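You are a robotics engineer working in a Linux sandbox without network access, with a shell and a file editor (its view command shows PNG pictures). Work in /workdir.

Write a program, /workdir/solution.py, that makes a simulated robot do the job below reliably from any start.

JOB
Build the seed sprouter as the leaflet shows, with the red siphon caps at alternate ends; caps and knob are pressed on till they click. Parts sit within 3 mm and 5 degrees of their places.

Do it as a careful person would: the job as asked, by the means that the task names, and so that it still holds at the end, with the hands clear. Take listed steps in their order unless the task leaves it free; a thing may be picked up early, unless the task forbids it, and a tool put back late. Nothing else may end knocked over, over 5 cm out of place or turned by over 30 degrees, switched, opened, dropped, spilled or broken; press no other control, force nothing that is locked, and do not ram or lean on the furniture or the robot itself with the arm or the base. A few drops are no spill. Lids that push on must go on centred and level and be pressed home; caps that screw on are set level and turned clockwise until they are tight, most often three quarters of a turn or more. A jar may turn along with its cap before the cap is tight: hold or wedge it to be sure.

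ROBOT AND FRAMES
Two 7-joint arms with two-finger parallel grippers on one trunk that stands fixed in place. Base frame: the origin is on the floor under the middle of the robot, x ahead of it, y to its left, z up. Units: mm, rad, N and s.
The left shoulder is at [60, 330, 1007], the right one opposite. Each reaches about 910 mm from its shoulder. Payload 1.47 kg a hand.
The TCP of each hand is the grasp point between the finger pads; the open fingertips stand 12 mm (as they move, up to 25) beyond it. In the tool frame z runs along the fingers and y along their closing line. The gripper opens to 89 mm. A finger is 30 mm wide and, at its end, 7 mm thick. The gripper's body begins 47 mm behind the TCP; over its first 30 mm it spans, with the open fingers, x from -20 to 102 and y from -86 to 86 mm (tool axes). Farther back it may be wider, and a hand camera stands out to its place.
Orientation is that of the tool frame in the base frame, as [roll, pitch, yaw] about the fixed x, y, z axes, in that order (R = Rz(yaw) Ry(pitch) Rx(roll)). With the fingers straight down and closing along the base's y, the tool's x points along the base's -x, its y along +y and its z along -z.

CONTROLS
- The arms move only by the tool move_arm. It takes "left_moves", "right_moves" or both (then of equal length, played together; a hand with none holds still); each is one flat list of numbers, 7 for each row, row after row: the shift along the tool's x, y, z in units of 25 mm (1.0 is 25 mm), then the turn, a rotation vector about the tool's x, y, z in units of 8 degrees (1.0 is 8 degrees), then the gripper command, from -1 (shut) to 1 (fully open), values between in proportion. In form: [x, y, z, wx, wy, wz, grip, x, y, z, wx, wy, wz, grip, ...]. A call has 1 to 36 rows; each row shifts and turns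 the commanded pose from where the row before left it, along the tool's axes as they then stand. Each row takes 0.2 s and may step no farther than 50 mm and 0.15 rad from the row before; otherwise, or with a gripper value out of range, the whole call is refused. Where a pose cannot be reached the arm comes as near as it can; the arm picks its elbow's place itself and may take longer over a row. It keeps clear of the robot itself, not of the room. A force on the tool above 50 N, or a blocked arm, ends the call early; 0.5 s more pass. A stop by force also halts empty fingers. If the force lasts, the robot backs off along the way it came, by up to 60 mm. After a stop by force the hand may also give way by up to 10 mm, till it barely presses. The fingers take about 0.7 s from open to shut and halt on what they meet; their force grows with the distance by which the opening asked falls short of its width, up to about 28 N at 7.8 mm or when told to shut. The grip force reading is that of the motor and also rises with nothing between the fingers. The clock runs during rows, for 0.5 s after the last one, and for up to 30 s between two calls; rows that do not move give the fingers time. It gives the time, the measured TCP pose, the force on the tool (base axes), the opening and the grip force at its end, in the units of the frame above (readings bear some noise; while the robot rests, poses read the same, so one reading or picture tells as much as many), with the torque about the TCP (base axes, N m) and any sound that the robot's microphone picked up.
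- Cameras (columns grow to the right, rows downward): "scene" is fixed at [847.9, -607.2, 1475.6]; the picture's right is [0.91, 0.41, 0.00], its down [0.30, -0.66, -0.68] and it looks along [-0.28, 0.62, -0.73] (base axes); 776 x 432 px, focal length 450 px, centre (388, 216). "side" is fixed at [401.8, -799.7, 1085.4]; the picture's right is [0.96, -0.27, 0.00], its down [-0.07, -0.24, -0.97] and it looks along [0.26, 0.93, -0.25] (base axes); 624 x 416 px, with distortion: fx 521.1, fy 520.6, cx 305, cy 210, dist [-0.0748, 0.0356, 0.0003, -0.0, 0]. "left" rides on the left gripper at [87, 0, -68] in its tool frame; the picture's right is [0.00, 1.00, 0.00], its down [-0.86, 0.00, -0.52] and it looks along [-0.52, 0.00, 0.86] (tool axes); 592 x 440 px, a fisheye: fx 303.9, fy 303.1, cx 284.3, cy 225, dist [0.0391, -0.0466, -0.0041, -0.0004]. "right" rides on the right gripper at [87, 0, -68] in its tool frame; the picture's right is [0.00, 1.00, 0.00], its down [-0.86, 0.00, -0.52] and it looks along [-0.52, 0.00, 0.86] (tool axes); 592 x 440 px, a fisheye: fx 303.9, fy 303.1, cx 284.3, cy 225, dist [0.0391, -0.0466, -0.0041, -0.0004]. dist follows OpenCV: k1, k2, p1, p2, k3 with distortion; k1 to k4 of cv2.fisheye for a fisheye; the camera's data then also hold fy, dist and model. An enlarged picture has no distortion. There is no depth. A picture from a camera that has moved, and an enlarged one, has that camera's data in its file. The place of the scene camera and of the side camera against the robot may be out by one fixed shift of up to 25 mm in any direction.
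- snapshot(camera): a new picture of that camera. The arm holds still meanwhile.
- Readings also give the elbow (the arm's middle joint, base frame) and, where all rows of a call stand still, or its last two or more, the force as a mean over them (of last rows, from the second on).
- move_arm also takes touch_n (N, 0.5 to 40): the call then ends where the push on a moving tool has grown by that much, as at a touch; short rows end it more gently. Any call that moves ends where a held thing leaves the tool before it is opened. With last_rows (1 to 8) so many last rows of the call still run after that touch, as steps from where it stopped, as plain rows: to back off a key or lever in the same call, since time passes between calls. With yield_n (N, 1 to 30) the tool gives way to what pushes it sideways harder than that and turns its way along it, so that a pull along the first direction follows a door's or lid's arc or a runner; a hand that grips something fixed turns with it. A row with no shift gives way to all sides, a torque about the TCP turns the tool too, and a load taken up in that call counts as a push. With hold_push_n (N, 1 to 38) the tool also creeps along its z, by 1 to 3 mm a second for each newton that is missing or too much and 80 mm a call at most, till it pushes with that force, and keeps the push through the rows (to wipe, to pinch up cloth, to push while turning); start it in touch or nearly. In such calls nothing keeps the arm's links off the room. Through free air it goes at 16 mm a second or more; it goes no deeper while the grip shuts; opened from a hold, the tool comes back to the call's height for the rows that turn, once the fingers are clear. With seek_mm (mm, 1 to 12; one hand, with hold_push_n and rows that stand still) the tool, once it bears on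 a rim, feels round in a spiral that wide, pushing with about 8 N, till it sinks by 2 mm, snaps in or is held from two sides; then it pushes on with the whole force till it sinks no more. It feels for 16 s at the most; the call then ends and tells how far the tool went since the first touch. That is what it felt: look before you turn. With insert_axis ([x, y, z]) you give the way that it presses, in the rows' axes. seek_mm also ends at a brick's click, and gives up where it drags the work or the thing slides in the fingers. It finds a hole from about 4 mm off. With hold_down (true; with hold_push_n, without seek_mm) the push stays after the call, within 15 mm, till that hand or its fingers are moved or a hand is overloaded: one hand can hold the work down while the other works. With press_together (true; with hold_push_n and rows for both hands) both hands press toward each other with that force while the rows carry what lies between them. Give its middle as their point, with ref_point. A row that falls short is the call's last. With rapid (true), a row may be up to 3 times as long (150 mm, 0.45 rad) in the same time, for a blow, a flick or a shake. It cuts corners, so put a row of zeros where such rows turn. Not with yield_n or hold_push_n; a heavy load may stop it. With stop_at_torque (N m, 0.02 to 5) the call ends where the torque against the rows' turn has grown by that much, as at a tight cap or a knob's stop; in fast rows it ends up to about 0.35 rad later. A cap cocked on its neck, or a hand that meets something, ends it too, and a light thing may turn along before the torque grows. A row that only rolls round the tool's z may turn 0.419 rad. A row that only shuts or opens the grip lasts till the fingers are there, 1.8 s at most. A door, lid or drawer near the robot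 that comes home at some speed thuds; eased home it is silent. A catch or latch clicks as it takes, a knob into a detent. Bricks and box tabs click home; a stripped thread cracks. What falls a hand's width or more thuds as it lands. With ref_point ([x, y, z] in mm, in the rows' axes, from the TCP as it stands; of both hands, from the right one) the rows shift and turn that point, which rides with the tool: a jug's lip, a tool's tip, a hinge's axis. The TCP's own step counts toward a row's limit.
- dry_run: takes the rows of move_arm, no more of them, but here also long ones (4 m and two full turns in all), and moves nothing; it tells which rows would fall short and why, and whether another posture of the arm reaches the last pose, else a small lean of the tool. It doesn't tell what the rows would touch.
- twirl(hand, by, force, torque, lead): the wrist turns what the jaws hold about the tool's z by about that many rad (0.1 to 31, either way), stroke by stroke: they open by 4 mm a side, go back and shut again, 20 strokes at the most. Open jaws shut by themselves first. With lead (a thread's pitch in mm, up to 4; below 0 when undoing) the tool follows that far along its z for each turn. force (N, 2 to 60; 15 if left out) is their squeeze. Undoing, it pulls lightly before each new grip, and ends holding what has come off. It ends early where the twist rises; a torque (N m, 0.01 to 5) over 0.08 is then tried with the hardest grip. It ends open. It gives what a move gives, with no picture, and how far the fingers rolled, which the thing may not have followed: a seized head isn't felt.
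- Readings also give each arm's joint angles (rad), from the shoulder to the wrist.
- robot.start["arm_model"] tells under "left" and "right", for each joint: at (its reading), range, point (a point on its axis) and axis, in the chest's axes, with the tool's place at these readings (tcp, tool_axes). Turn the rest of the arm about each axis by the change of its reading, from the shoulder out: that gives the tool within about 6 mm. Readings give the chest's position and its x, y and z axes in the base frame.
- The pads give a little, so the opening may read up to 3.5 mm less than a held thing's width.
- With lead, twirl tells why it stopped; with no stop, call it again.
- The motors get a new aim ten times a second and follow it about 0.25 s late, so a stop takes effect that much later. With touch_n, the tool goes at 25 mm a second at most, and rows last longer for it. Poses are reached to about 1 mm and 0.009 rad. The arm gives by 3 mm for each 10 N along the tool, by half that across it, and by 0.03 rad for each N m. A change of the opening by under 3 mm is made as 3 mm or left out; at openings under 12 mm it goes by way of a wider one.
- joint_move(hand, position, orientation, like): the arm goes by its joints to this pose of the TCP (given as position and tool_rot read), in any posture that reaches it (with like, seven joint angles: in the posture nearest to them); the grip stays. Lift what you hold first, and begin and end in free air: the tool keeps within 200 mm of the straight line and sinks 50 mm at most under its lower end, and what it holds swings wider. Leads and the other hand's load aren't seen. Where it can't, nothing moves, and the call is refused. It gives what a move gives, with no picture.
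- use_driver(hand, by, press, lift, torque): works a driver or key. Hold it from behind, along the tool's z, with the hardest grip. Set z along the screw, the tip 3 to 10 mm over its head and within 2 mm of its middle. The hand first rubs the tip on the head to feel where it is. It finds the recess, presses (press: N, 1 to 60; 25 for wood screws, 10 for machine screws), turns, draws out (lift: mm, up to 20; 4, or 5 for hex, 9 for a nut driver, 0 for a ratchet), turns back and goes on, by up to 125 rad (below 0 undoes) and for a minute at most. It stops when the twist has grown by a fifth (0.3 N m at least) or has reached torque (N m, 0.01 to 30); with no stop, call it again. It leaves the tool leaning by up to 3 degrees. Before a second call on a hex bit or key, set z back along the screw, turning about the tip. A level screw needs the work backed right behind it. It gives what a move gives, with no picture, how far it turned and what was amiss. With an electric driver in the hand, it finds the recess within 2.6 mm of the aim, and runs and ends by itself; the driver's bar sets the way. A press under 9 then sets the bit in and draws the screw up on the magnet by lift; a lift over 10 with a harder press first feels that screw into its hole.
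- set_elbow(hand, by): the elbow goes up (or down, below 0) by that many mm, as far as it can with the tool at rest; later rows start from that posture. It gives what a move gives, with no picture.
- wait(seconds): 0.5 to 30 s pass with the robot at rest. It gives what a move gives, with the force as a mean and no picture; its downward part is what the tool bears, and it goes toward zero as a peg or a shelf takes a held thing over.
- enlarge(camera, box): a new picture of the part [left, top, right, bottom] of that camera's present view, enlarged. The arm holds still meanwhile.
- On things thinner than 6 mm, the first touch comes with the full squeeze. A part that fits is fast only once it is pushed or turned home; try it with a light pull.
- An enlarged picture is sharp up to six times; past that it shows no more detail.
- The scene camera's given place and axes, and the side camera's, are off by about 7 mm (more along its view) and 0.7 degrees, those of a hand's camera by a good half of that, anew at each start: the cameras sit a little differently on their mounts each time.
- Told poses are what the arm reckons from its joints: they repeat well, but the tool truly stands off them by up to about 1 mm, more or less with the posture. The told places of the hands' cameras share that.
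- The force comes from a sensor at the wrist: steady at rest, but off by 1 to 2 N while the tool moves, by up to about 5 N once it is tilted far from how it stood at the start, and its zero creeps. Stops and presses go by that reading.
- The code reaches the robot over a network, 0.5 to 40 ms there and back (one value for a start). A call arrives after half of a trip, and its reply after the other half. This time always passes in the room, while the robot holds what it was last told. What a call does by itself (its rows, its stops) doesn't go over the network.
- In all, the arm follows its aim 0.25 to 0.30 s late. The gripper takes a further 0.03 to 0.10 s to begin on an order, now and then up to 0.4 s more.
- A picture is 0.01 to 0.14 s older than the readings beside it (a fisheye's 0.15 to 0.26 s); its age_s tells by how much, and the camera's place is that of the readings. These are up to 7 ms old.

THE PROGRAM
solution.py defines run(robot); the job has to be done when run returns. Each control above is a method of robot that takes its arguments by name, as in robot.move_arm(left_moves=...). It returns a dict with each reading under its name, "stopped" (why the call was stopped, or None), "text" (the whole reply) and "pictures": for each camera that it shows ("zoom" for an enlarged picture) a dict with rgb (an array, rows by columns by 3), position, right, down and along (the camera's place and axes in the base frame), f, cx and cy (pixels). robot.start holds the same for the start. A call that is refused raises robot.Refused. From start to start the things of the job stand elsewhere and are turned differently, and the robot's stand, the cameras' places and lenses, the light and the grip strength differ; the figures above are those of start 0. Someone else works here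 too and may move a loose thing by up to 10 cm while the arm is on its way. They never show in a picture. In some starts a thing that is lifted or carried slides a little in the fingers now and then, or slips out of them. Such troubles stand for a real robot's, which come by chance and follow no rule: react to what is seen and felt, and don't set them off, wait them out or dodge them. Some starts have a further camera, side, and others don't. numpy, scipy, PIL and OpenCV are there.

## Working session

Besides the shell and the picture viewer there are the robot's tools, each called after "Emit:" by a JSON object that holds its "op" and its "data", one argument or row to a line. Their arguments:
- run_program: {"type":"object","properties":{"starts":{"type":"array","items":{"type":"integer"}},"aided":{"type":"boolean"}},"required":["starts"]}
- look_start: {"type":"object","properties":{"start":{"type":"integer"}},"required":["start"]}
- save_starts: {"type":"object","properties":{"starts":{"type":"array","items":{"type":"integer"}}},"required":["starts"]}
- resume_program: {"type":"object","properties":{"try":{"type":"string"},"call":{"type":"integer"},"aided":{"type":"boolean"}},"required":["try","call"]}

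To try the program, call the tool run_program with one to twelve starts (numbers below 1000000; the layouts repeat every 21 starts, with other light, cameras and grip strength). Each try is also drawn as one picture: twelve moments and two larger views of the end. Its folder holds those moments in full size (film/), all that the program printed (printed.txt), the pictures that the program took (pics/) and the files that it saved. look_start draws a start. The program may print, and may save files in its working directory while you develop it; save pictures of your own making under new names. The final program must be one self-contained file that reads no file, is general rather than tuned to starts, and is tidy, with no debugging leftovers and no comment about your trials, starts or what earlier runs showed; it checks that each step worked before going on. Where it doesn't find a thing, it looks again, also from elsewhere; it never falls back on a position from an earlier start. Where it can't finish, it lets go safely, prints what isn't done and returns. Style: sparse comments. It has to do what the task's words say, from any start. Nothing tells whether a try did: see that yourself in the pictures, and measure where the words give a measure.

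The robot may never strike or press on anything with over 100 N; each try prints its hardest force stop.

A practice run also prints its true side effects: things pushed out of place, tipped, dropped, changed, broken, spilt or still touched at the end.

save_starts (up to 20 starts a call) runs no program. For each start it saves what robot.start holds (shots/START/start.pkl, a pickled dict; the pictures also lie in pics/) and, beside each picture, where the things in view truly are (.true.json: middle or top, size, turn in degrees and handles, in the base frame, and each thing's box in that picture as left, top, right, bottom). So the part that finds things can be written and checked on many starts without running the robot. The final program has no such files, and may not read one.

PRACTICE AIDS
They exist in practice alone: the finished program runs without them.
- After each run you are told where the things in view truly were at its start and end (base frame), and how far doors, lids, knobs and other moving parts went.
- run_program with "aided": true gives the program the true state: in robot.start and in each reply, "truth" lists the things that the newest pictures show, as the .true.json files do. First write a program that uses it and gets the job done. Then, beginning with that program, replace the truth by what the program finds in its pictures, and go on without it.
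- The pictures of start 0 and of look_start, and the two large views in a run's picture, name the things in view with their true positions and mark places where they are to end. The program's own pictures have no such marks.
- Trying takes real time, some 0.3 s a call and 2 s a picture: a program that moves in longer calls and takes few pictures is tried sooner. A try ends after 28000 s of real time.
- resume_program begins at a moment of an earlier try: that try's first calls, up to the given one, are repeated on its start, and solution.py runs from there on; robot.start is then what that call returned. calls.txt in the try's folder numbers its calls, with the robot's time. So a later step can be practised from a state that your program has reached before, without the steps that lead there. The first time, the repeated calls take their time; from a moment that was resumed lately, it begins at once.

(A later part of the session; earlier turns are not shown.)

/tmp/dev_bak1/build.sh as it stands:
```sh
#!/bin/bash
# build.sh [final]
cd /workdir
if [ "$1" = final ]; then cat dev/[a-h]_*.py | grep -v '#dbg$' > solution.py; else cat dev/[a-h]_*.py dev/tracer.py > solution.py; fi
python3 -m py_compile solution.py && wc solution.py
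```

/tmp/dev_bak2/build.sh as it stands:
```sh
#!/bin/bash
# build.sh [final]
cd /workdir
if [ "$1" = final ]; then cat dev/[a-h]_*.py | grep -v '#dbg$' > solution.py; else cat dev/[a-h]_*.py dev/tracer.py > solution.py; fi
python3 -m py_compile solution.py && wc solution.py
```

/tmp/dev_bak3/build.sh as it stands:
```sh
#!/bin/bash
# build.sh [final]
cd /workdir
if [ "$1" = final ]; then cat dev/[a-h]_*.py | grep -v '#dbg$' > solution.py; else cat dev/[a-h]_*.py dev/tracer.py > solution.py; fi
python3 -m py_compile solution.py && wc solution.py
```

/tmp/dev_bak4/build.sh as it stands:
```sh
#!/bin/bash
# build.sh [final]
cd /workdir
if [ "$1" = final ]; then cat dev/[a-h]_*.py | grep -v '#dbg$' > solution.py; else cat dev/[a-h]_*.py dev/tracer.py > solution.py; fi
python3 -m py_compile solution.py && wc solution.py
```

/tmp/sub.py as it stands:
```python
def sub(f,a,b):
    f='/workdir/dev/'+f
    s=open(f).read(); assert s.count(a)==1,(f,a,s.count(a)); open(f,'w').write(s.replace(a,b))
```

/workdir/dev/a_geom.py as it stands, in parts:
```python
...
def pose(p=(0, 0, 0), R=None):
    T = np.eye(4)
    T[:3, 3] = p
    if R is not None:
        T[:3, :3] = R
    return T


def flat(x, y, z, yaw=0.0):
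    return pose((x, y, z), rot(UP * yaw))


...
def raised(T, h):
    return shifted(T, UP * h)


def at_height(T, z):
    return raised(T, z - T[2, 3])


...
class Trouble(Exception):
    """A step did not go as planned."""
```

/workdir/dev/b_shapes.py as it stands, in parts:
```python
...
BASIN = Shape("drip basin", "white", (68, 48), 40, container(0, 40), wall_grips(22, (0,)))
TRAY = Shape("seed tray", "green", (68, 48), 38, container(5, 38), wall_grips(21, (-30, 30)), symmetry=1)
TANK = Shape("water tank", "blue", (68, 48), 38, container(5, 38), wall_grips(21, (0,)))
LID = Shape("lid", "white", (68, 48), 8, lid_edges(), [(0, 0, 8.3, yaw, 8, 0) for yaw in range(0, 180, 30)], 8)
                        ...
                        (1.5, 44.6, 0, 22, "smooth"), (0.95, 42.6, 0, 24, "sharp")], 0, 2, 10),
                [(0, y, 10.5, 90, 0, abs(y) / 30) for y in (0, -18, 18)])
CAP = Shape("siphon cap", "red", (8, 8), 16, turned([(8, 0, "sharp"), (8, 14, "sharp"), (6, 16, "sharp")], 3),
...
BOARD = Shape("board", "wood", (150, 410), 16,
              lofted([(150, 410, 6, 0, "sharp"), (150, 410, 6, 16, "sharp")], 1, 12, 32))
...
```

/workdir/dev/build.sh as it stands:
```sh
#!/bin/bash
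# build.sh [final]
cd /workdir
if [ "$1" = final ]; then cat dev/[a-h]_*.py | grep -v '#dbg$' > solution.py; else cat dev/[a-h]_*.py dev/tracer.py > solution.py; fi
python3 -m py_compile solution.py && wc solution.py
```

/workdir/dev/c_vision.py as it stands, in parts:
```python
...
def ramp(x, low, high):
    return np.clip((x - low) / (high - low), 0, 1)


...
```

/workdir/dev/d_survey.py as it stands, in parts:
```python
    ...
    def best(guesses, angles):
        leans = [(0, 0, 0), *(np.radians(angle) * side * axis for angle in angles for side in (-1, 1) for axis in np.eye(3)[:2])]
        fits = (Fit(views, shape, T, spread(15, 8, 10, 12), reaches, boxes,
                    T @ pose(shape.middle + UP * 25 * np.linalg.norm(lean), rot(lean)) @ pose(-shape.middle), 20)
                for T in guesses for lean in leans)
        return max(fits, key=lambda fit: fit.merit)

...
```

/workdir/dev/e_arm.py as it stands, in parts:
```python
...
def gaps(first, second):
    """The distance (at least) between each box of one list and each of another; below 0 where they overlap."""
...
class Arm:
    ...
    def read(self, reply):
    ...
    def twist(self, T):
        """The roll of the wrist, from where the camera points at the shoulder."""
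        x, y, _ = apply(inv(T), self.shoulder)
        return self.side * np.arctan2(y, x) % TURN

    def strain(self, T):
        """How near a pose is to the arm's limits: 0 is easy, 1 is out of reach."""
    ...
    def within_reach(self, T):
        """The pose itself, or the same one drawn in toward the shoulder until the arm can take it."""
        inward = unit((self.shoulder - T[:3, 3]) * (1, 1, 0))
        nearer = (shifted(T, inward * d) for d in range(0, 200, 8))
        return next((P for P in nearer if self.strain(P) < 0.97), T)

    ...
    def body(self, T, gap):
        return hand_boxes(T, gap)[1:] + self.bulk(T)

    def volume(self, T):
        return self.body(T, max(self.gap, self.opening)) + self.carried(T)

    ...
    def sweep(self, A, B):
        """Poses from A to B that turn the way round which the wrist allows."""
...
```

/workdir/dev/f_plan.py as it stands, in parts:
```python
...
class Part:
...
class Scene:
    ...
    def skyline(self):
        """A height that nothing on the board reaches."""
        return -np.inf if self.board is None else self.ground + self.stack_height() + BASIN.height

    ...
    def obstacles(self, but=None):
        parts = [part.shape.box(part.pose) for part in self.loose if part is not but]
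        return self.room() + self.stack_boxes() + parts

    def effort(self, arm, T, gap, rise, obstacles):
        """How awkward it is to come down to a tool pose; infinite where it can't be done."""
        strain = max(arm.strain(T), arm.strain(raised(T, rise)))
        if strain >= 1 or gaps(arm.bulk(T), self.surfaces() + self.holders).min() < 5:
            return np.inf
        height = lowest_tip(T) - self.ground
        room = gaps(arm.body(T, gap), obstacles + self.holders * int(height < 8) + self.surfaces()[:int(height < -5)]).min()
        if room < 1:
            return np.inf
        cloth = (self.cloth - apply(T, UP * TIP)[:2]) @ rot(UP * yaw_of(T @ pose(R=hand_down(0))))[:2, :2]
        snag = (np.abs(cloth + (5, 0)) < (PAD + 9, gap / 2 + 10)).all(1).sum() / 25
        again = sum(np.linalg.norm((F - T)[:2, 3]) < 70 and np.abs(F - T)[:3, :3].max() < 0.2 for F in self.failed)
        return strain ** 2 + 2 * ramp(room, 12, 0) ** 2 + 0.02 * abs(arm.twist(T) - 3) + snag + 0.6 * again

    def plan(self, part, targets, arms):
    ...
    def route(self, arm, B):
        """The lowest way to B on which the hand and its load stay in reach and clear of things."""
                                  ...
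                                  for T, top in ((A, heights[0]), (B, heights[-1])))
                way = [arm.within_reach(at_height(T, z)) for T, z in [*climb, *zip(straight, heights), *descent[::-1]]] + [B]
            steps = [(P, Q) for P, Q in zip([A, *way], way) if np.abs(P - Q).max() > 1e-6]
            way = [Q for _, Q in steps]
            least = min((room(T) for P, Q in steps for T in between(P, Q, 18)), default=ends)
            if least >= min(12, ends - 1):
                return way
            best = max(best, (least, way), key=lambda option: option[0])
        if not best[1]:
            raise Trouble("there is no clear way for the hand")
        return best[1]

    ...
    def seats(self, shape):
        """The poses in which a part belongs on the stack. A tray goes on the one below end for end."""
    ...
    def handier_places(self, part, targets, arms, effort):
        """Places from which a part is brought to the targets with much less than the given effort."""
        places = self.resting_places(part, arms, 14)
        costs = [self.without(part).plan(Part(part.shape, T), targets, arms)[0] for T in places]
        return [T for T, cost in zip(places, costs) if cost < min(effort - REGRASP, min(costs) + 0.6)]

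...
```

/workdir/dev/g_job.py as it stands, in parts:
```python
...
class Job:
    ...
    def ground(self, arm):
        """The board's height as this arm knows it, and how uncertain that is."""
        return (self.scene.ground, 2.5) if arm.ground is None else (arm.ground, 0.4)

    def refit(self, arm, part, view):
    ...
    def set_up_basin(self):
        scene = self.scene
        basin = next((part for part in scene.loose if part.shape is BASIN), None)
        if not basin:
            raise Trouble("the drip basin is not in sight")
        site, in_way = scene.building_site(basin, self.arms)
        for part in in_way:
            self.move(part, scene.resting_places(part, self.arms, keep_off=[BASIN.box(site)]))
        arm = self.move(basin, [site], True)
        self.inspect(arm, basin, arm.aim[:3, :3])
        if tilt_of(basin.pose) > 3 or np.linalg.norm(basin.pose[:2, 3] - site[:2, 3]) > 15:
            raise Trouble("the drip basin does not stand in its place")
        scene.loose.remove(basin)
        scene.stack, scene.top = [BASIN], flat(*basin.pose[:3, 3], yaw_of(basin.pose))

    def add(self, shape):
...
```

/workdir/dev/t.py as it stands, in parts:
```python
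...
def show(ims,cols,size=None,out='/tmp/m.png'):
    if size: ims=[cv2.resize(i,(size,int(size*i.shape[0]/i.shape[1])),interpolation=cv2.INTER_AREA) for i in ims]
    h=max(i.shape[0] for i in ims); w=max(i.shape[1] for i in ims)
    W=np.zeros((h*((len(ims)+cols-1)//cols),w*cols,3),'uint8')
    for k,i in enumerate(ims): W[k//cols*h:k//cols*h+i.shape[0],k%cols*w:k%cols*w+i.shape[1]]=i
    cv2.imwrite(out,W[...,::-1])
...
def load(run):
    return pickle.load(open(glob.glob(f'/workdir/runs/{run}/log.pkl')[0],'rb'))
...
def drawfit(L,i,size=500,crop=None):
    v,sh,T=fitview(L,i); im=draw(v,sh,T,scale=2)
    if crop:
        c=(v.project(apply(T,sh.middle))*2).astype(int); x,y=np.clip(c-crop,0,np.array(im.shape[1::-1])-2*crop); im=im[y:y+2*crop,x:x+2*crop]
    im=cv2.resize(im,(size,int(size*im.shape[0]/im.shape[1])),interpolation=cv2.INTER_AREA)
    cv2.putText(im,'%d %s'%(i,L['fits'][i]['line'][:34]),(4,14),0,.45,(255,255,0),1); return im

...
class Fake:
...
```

```bash
cd /workdir; sed -n 88,98p runs/028_start129/notes.txt | cut -c1-250; grep -n survey runs/028_start129/notes.txt | cut -c1-600;  cat > /tmp/r2.py <<'E'
exec(open('/workdir/dev/t.py').read())
L=load('028_start130'); C=L['calls']
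r=Fake(L); arms=[Arm(r,'right'),Arm(r,'left')]; arm=arms[1]
arm.read(C[375][2]); arm.aim=arm.tcp; arm.opening=arm.gap=23
S=Scene(); S.board=flat(677.4,168.8,741.2,0)
lid=Part(LID,L['fits'][82]['pose']); S.loose=[lid]
S.stack=[BASIN,TRAY,TRAY,TRAY,TANK]; S.top=flat(583,100,891,np.pi/2)
eff,plan=S.plan(lid,S.seats(LID),arms); print(eff,plan[0].name)
places=S.handier_places(lid,S.seats(LID),arms,eff)
eff,(a,G,P,Q)=S.plan(lid,places,arms); print(eff,a.name,(P@G)[:3,3])
B=raised(P@G,30); print(arm.aim,B,sep='\n')
obs=S.obstacles()
for T in [arm.aim,*arm.sweep(arm.aim,B)]:
    print(T[:3,3],'%.2f'%arm.strain(T),round(gaps(arm.volume(T),obs).min()),[round(gaps(arm.volume(P),obs).min()) if arm.strain(P)<1 else 'x' for P in [arm.within_reach(at_height(T,z)) for z in range(810,1100,20)]],[round(np.linalg.norm((arm.within_reach(at_height(T,z))-T)[:2,3])) for z in range(810,1100,40)])
print(gaps(arm.volume(B),obs).round())
try: print(len(S.route(arm,B)))
except Trouble as e: print(e)
L=load('028_start129'); show([drawfit(L,i,600) for i in (14,15)],2)
E
python3 /tmp/r2.py
```

```text
86 move left [528.1 86.1 866.7] [0.4 -0.5 0.5 -0.3 -0.1 -0.2] [0.1 -0.3 0.0] 18.00  {}
87 move left [528.1 86.1 926.7] [0.2 -0.6 -0.2 -0.1 -0.1 -0.1] [0.4 -0.1 0.1] 18.00  {}
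88 check seed tray 0.75 150 [1.0 0.8 -0.2 0.0 -0.3 0.3] <13>
89 move left [380.1 330.2 1056.9] [0.7 0.8 -0.4 0.0 -0.1 0.0] [-0.1 -0.2 -0.3] 18.00  {}
90 move right [380.1 -329.8 1056.9] [-0.5 0.0 -0.3 0.2 0.0 0.2] [-0.1 0.3 -0.4] 60.00  {}
91 move right [708.3 -129.2 860.2] [-0.1 0.9 -0.4 0.1 0.0 0.1] [-0.2 0.3 0.0] 60.00  {}
92 refit divider 0 0.51 58 [730.6 -139.6 752.7] [-0.3 0.1 -1.2 1.9 0.1 0.1] <14>
92 take divider right 8.07 [728.9 -135.6 790.0]
93 move right [708.3 -129.2 860.2] [-0.1 0.9 -0.6 0.1 0.1 0.1] [-0.2 0.3 0.1] 15.60  {}
94 move right [728.9 -135.6 820.0] [0.0 0.2 -0.1 0.2 0.1 0.0] [-0.2 0.0 0.1] 15.60  {}
95 refit divider 0 0.48 59 [729.5 -137.7 752.1] [1.9 1.1 -0.5 -0.5 -4.2 0.1] <15>
15:24 survey [671.0 135.4 737.6] ((knob [555.0 -165.0 755.0] 0.72) (seed tray [738.0 464.0 755.0] 0.66) (seed tray [737.0 302.0 755.0] 0.64) (lid [734.0 -23.0 756.0] 0.54) (drip basin [726.0 134.0 755.0] 0.53) (water tank [603.0 532.0 756.0] 0.52) (seed tray [569.0 292.0 756.0] 0.50) (siphon cap [526.0 -43.0 756.0] 0.49) (siphon cap [547.0 0.0 755.0] 0.46) (siphon cap [643.0 -126.0 755.0] 0.45) (divider [731.0 -140.0 753.0] 0.42) (divider [730.0 -182.0 755.0] 0.34) (divider [730.0 -227.0 752.0] 0.34) (knob [873.0 -55.0 764.0] 0.20))
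60:65 survey [671.0 135.4 737.6] ((knob [555.0 -165.0 755.0] 0.70) (seed tray [738.0 463.0 755.0] 0.65) (seed tray [629.0 278.0 756.0] 0.57) (seed tray [737.0 302.0 755.0] 0.57) (lid [734.0 -23.0 756.0] 0.54) (water tank [603.0 532.0 756.0] 0.51) (siphon cap [526.0 -43.0 756.0] 0.43) (divider [731.0 -139.0 754.0] 0.42) (siphon cap [643.0 -125.0 755.0] 0.42) (siphon cap [547.0 0.0 755.0] 0.36) (divider [730.0 -228.0 752.0] 0.35) (divider [730.0 -181.0 755.0] 0.32) (knob [881.0 -62.0 768.0] 0.19))
116:115 survey [671.0 135.4 737.6] ((knob [554.0 -165.0 755.0] 0.68) (seed tray [737.0 463.0 756.0] 0.64) (lid [734.0 -23.0 757.0] 0.53) (seed tray [737.0 302.0 755.0] 0.53) (water tank [603.0 532.0 757.0] 0.51) (siphon cap [643.0 -125.0 756.0] 0.42) (divider [730.0 -139.0 754.0] 0.40) (siphon cap [526.0 -43.0 756.0] 0.38) (divider [730.0 -181.0 756.0] 0.38) (siphon cap [547.0 1.0 755.0] 0.35) (divider [730.0 -226.0 754.0] 0.34) (divider [724.0 41.0 753.0] 0.19) (knob [877.0 -63.0 772.0] 0.18))
2.356690660224635 left
2.315781908462106 right [702.47   8.28 792.29]
[[ -0.7   -0.71   0.11 673.4 ]
 [ -0.7    0.7    0.09  13.3 ]
 [ -0.14  -0.01  -0.99 959.2 ]
 [  0.     0.     0.     1.  ]]
[[  0.69   0.71   0.09 702.47]
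 [  0.71  -0.7    0.1    8.28]
 [  0.13  -0.    -0.99 822.29]
 [  0.     0.     0.     1.  ]]
[673.4  13.3 959.2] 0.84 19 [-21, -21, -19, -21, -19, -7, 13, 18, 23, 34, 53, 73, 93, 113, 133] [0, 0, 0, 0, 0, 16, 32, 56]
[674.4   13.13 954.48] 0.92 21 [-22, -22, -21, -22, -21, -6, 13, 21, 19, 34, 53, 73, 93, 113, 133] [0, 0, 0, 0, 8, 24, 40, 64]
[675.4   12.95 949.76] 0.99 23 [-20, -20, -20, -20, -20, -7, 13, 15, 21, 35, 54, 73, 93, 113, 133] [0, 0, 0, 0, 8, 24, 48, 64]
[676.41  12.78 945.04] 1.00 24 [-19, -19, -19, -19, -17, -6, 14, 16, 15, 35, 54, 74, 94, 114, 134] [0, 0, 0, 0, 16, 32, 48, 72]
[677.41  12.61 940.32] 1.00 25 [-14, -14, -14, -14, -14, -5, 14, 10, 15, 35, 54, 74, 94, 114, 134] [0, 0, 0, 8, 24, 32, 56, 80]
[678.41  12.43 935.59] 1.00 21 [-10, -10, -8, -7, -8, -5, 15, 10, 15, 35, 54, 74, 94, 114, 134] [0, 0, 0, 8, 24, 40, 56, 80]
[679.41  12.26 930.87] 1.00 17 [-10, -10, -1, -1, -4, -4, 11, 11, 16, 35, 55, 74, 94, 114, 134] [0, 0, 8, 16, 24, 40, 64, 80]
[680.42  12.09 926.15] 1.00 13 [-11, -11, -1, 7, 3, 3, 10, 4, 15, 35, 55, 74, 94, 114, 134] [0, 0, 8, 16, 32, 48, 64, 88]
[681.42  11.91 921.43] 1.00 12 [-14, -14, -1, 8, 8, 4, 10, 5, 16, 35, 55, 75, 94, 114, 134] [0, 0, 8, 16, 32, 48, 64, 88]
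[682.42  11.74 916.71] 1.00 18 [-17, -17, -1, 13, 13, 8, 10, 5, 16, 35, 55, 75, 95, 114, 134] [0, 0, 8, 16, 32, 48, 64, 88]
[683.42  11.57 911.99] 1.00 23 [-13, -13, -1, 17, 17, 11, 11, 6, 16, 35, 55, 75, 95, 114, 134] [0, 0, 8, 16, 32, 48, 64, 88]
[684.43  11.39 907.27] 1.00 28 [-9, -9, -1, 19, 21, 15, 15, 8, 16, 35, 55, 75, 95, 115, 135] [0, 0, 8, 16, 32, 48, 64, 88]
[685.43  11.22 902.55] 1.00 30 [-5, -5, -1, 19, 22, 16, 16, 9, 16, 36, 55, 75, 95, 115, 135] [0, 0, 8, 16, 32, 48, 64, 88]
[686.43  11.05 897.83] 1.00 34 [-1, -1, -1, 19, 26, 19, 19, 12, 16, 35, 55, 75, 95, 115, 135] [0, 0, 8, 16, 32, 48, 64, 88]
[687.43  10.87 893.11] 1.00 38 [2, 2, 2, 18, 30, 23, 23, 15, 15, 35, 55, 75, 95, 115, 135] [0, 0, 8, 16, 32, 48, 64, 88]
[688.44  10.7  888.38] 1.00 36 [5, 5, 5, 18, 34, 34, 26, 18, 15, 35, 55, 75, 95, 115, 135] [0, 0, 8, 16, 32, 48, 64, 88]
[689.44  10.53 883.66] 0.98 31 [7, 7, 7, 17, 37, 37, 29, 21, 21, 35, 55, 75, 95, 115, 135] [0, 0, 8, 16, 24, 40, 64, 80]
[690.44  10.35 878.94] 0.94 26 [8, 9, 9, 17, 37, 39, 31, 31, 24, 35, 55, 75, 95, 115, 135] [0, 0, 8, 16, 24, 40, 64, 80]
[691.44  10.18 874.22] 0.89 21 [9, 9, 10, 17, 37, 40, 33, 33, 26, 35, 55, 75, 95, 115, 135] [0, 0, 0, 16, 24, 40, 56, 80]
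[692.45  10.01 869.5 ] 0.85 16 [9, 9, 10, 16, 36, 41, 42, 35, 28, 35, 55, 75, 95, 115, 135] [0, 0, 0, 8, 24, 40, 56, 80]
[693.45   9.83 864.78] 0.82 10 [8, 9, 10, 16, 36, 41, 42, 36, 29, 35, 55, 75, 95, 115, 135] [0, 0, 0, 8, 24, 40, 56, 80]
[694.45   9.66 860.06] 0.79 9 [6, 7, 8, 15, 35, 41, 42, 36, 30, 34, 54, 74, 94, 114, 134] [0, 0, 0, 8, 24, 40, 56, 80]
[695.45   9.49 855.34] 0.77 5 [2, 4, 5, 15, 35, 47, 41, 35, 29, 36, 56, 75, 94, 114, 134] [0, 0, 0, 8, 24, 40, 56, 80]
[696.46   9.31 850.62] 0.75 -1 [-4, -2, -1, 14, 34, 41, 36, 34, 29, 35, 55, 74, 94, 114, 134] [0, 0, 0, 8, 24, 40, 56, 80]
[697.46   9.14 845.9 ] 0.75 -6 [-9, -7, -6, 13, 33, 28, 30, 34, 28, 34, 54, 74, 94, 114, 134] [0, 0, 0, 8, 24, 40, 56, 80]
[698.46   8.97 841.17] 0.76 -10 [-13, -11, -7, 13, 28, 22, 24, 33, 28, 34, 54, 74, 94, 114, 134] [0, 0, 0, 8, 24, 40, 56, 80]
[699.46   8.8  836.45] 0.78 -8 [-8, -8, -8, 12, 23, 17, 15, 33, 28, 34, 54, 74, 94, 114, 134] [0, 0, 0, 16, 24, 40, 56, 80]
[700.47   8.62 831.73] 0.82 -2 [-2, -2, -2, 13, 11, 13, 14, 33, 28, 34, 54, 74, 94, 114, 134] [0, 0, 8, 16, 24, 40, 56, 80]
[701.47   8.45 827.01] 0.86 3 [3, 3, 3, 5, 7, 1, 14, 26, 21, 34, 54, 74, 94, 114, 134] [0, 0, 8, 16, 32, 48, 64, 88]
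[702.47   8.28 822.29] 0.92 8 [8, 8, 0, 2, 3, -2, 14, 26, 22, 34, 54, 74, 93, 113, 133] [0, 8, 8, 24, 32, 48, 64, 88]
[[146. 485. 763.  48.  61. 141.  61. 138.  30.]
 [153. 487. 763.  43.  52. 137.  52. 136.  38.]
 [173. 483. 736.   9.  13. 106.  13. 102.  70.]
 [127. 463. 785.  80.  80. 173.  80. 161.  30.]
 [131. 461. 789.  80.  80. 173.  80. 162.  38.]
 [126. 427. 791.  79.  79. 172.  79. 158.  70.]
 [290. 434. 602. 124.  86.  86.  86.  86. 249.]
 [118. 470. 692.  59.  56. 133.  56. 148. 106.]
 [157. 396. 726.   8.   8. 101.   8.  75. 126.]
 [208. 393. 737.  80.  42. 113.  42.  87. 199.]]
there is no clear way for the hand
```

View /tmp/m.png

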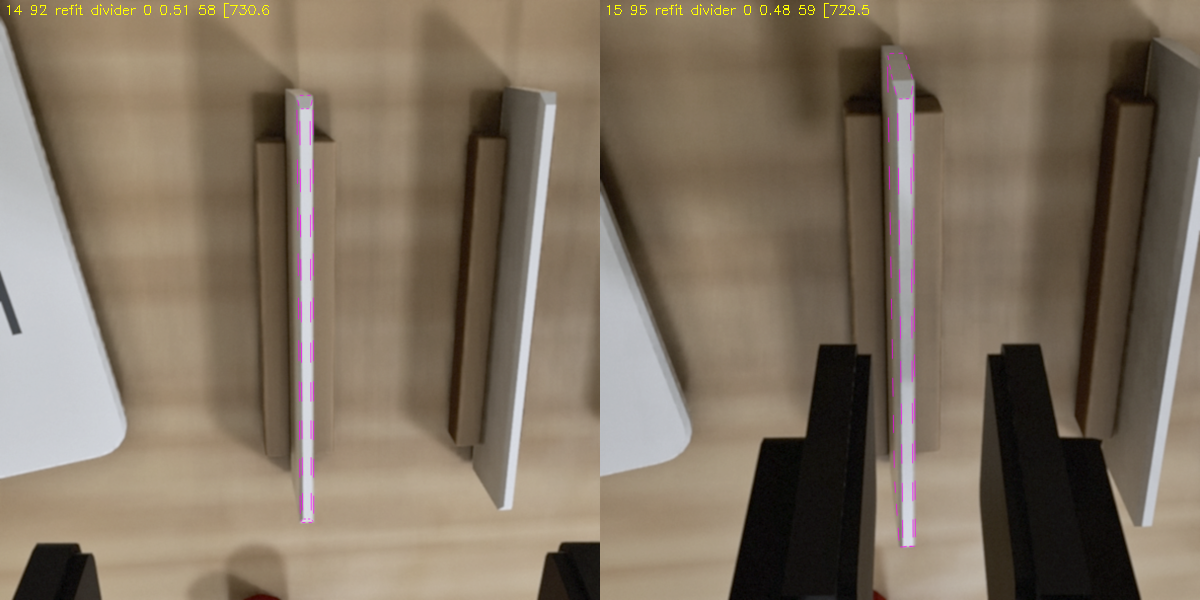

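```bash
cd /workdir; cp -r dev /tmp/dev_bak5; cat > /tmp/e3.py <<'E'
exec(open('/tmp/sub.py').read())
sub('b_shapes.py','[(0, y, 10.5, 90, 0, abs(y) / 30)','[(0, y, 11.5, 90, 0, abs(y) / 30)')
sub('g_job.py','''        return (self.scene.ground, 2.5) if arm.ground is None else (arm.ground, 0.4)
''','''        if arm.ground is None:
            return self.scene.ground, 1.3 if self.scene.stack else 2.5
        return arm.ground, 0.4
''')
sub('g_job.py','''        scene.loose.remove(basin)
''','''        scene.loose.remove(basin)
        scene.board = at_height(scene.board, basin.pose[2, 3] - BOARD.height)
''')
sub('f_plan.py','''        return strain ** 2 + 2 * ramp(room, 12, 0) ** 2 + 0.02 * abs(arm.twist(T) - 3) + snag + 0.6 * again
''','''        climb = (at_height(T, z) for z in np.arange(T[2, 3] + rise, self.skyline() + 60, 25))
        hemmed_in = any(gaps(arm.body(arm.within_reach(P), gap), obstacles).min() < 3 for P in climb if arm.strain(P) > 0.97)
        return strain ** 2 + 2 * ramp(room, 12, 0) ** 2 + 0.02 * abs(arm.twist(T) - 3) + snag + 0.6 * again + 2 * hemmed_in
''')
sub('f_plan.py','''        if not best[1]:
            raise Trouble("there is no clear way''','''        if not best[1]:
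            self.failed.append(B)
            raise Trouble("there is no clear way''')
E
python3 /tmp/e3.py; python3 /tmp/r2.py | grep -v '^\[[67]' | head -14; time python3 dev/plan_test.py 2>&1 | cut -c1-220
```

```text
2.356690660224635 left
2.315781908462106 right [702.47   8.28 792.29]
[[ -0.7   -0.71   0.11 673.4 ]
 [ -0.7    0.7    0.09  13.3 ]
 [ -0.14  -0.01  -0.99 959.2 ]
 [  0.     0.     0.     1.  ]]
[[  0.69   0.71   0.09 702.47]
 [  0.71  -0.7    0.1    8.28]
 [  0.13  -0.    -0.99 822.29]
 [  0.     0.     0.     1.  ]]
[[146. 485. 763.  48.  61. 141.  61. 138.  30.]
 [153. 487. 763.  43.  52. 137.  52. 136.  38.]
 [173. 483. 736.   9.  13. 106.  13. 102.  70.]
 [127. 463. 785.  80.  80. 173.  80. 161.  30.]
 1 [590.  50.] y90 6s | Bl0 Tl0 Dr8 Cl0 Tl0 Dr0 Cr0 Tl0 Dr0 Cl8 Tl0 Lr0 Kr8 7s
 2 [578.  79.] y90 5s | Bl0 Tl0 Dr8 Cr0 Tl0 Dr8 Cl0 <1.8 Tl40(2.2)> Tl0 Dr8 Cr0 Tl0 <2.3 Ll16(4.0)> Ll0 Kr8 9s
 3 [578. 115.] y90 4s | Bl0 Tl0 Dr8 Cl0 Tl0 Dr8 Cl0 Tl0 Dr8 Cl8 Tl0 <3.3 Ll16(3.8)> Ll0 Kl8 10s
 4 [579. 101.] y90 3s Cr0 | Bl0 Tl0 Dr8 Cl0 Tl0 Dr8 Cl0 Tl16 Dr8 Cr8 Tl0 <2.0 Ll8(2.0)> Ll0 Kr8 6s
 5 [581.  61.] y90 5s Cr0 | Bl0 Tl0 Dr8 Cl0 Tl0 Dr0 Cl8 Tl0 Dr0 Cr0 Tl0 <2.3 Ll24(5.8)> Ll0 Kr8 7s
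 6 [578.  80.] y90 4s Cr0 Cl0 Cl0 | Bl0 Tl0 Dr16 Cl8 Tl0 Dr8 Cl0 Tl16 Dr8 Cl0 Tl0 <2.2 Ll8(2.3)> Ll0 Kr8 7s
 7 [578. -37.] y90 3s Cl0 | Bl0 Tl0 Dr8 Cl0 Tl0 Dr8 Cr8 Tl8 Dr8 Cl0 Tl0 <2.2 Ll8(2.2)> Ll0 Kr0 5s
 8 [578.  74.] y90 5s | Bl0 Tl0 Dr8 Cl0 Tl0 Dr0 Cl8 Tl0 Dr0 Cr0 Tl0 <1.8 Lr8(1.9)> Ll0 Kr8 7s
 9 [577. 101.] y90 4s | Bl0 Tl0 Dr8 Cl0 Tl0 Dr8 Cr0 <inf Tl40(1.7)> Tl0 Dr8 Cl8 Tl0 <2.4 Ll16(4.1)> Ll0 Kr8 8s
10 [582.  10.] y90 3s Cr0 | Bl0 Tl0 Dr0 Cr0 Tl0 Dr0 Cr0 Tl0 Dr0 Cr0 Tl0 Lr0 Kr0 5s
11 [ 576. -100.] y90 4s Kl0 | Bl0 Tl0 Dr8 Cr0 Tl0 Dr8 Cr8 Tl24 Dr16 Cl0 Tl0 Ll8(2.5) Kr0 7s
12 [578.   6.] y89 3s Cr0 | Bl8 Tl0 Dr0 Cr0 Tl0 Dr0 Cr0 Tl0 Dr0 Cr0 Tl0 Lr0 Kr0 5s
13 [579.  90.] y90 5s Cr0 | Bl0 Tl0 Dr8 Cr0 Tl0 Dr8 Cl8 Tl0 Dr8 Cr0 Tl0 <3.5 Ll16(3.5)> Ll0 Kl0 8s
15 [578. -30.] y90 2s Cl0 Cl0 | Bl0 Tl0 Dr8 Cr0 Tl0 Dr8 Cl0 Tl0 Dr8 Cl0 Tl0 <2.2 Ll8(2.2)> Ll0 Kr0 6s
16 [580. -26.] y90 3s Cl8 Cl0 | Bl0 Tl0 Dr16 Cr0 Tl0 Dr8 Cl0 Tl16 Dr8 Cl0 Tl0 <2.3 Ll8(2.3)> Ll0 Kr0 6s
17 [622.   6.] y90 5s Cr0 | Bl0 Tl0 Dr8 Cr8 Tl0 Dr8 Cr0 Tl8 Dr8 Cr0 Tl0 <4.6 Lr16(5.0)> Lr0 Kr16 8s
18 [574.  88.] y90 4s Cr0 | Bl0 Tl0 Dr8 Cl0 Tl0 Dr8 Cl0 Tl0 Dr8 Cr0 Tl0 <3.3 Ll16(3.6)> Ll0 Kr8 6s
19 [576.  79.] y90 4s Cr0 | Bl0 Tl0 Dr16 Cl8 Tl0 Dr8 Cl0 Tl16 Dr8 Cl8 Tl0 <4.0 Ll16(4.0)> Ll0 Kr8 7s
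real	2m4.932s
user	2m3.681s
sys	0m1.051s
```

```bash
cd /workdir; dev/build.sh
```

```text
 1821 11385 89187 solution.py
```

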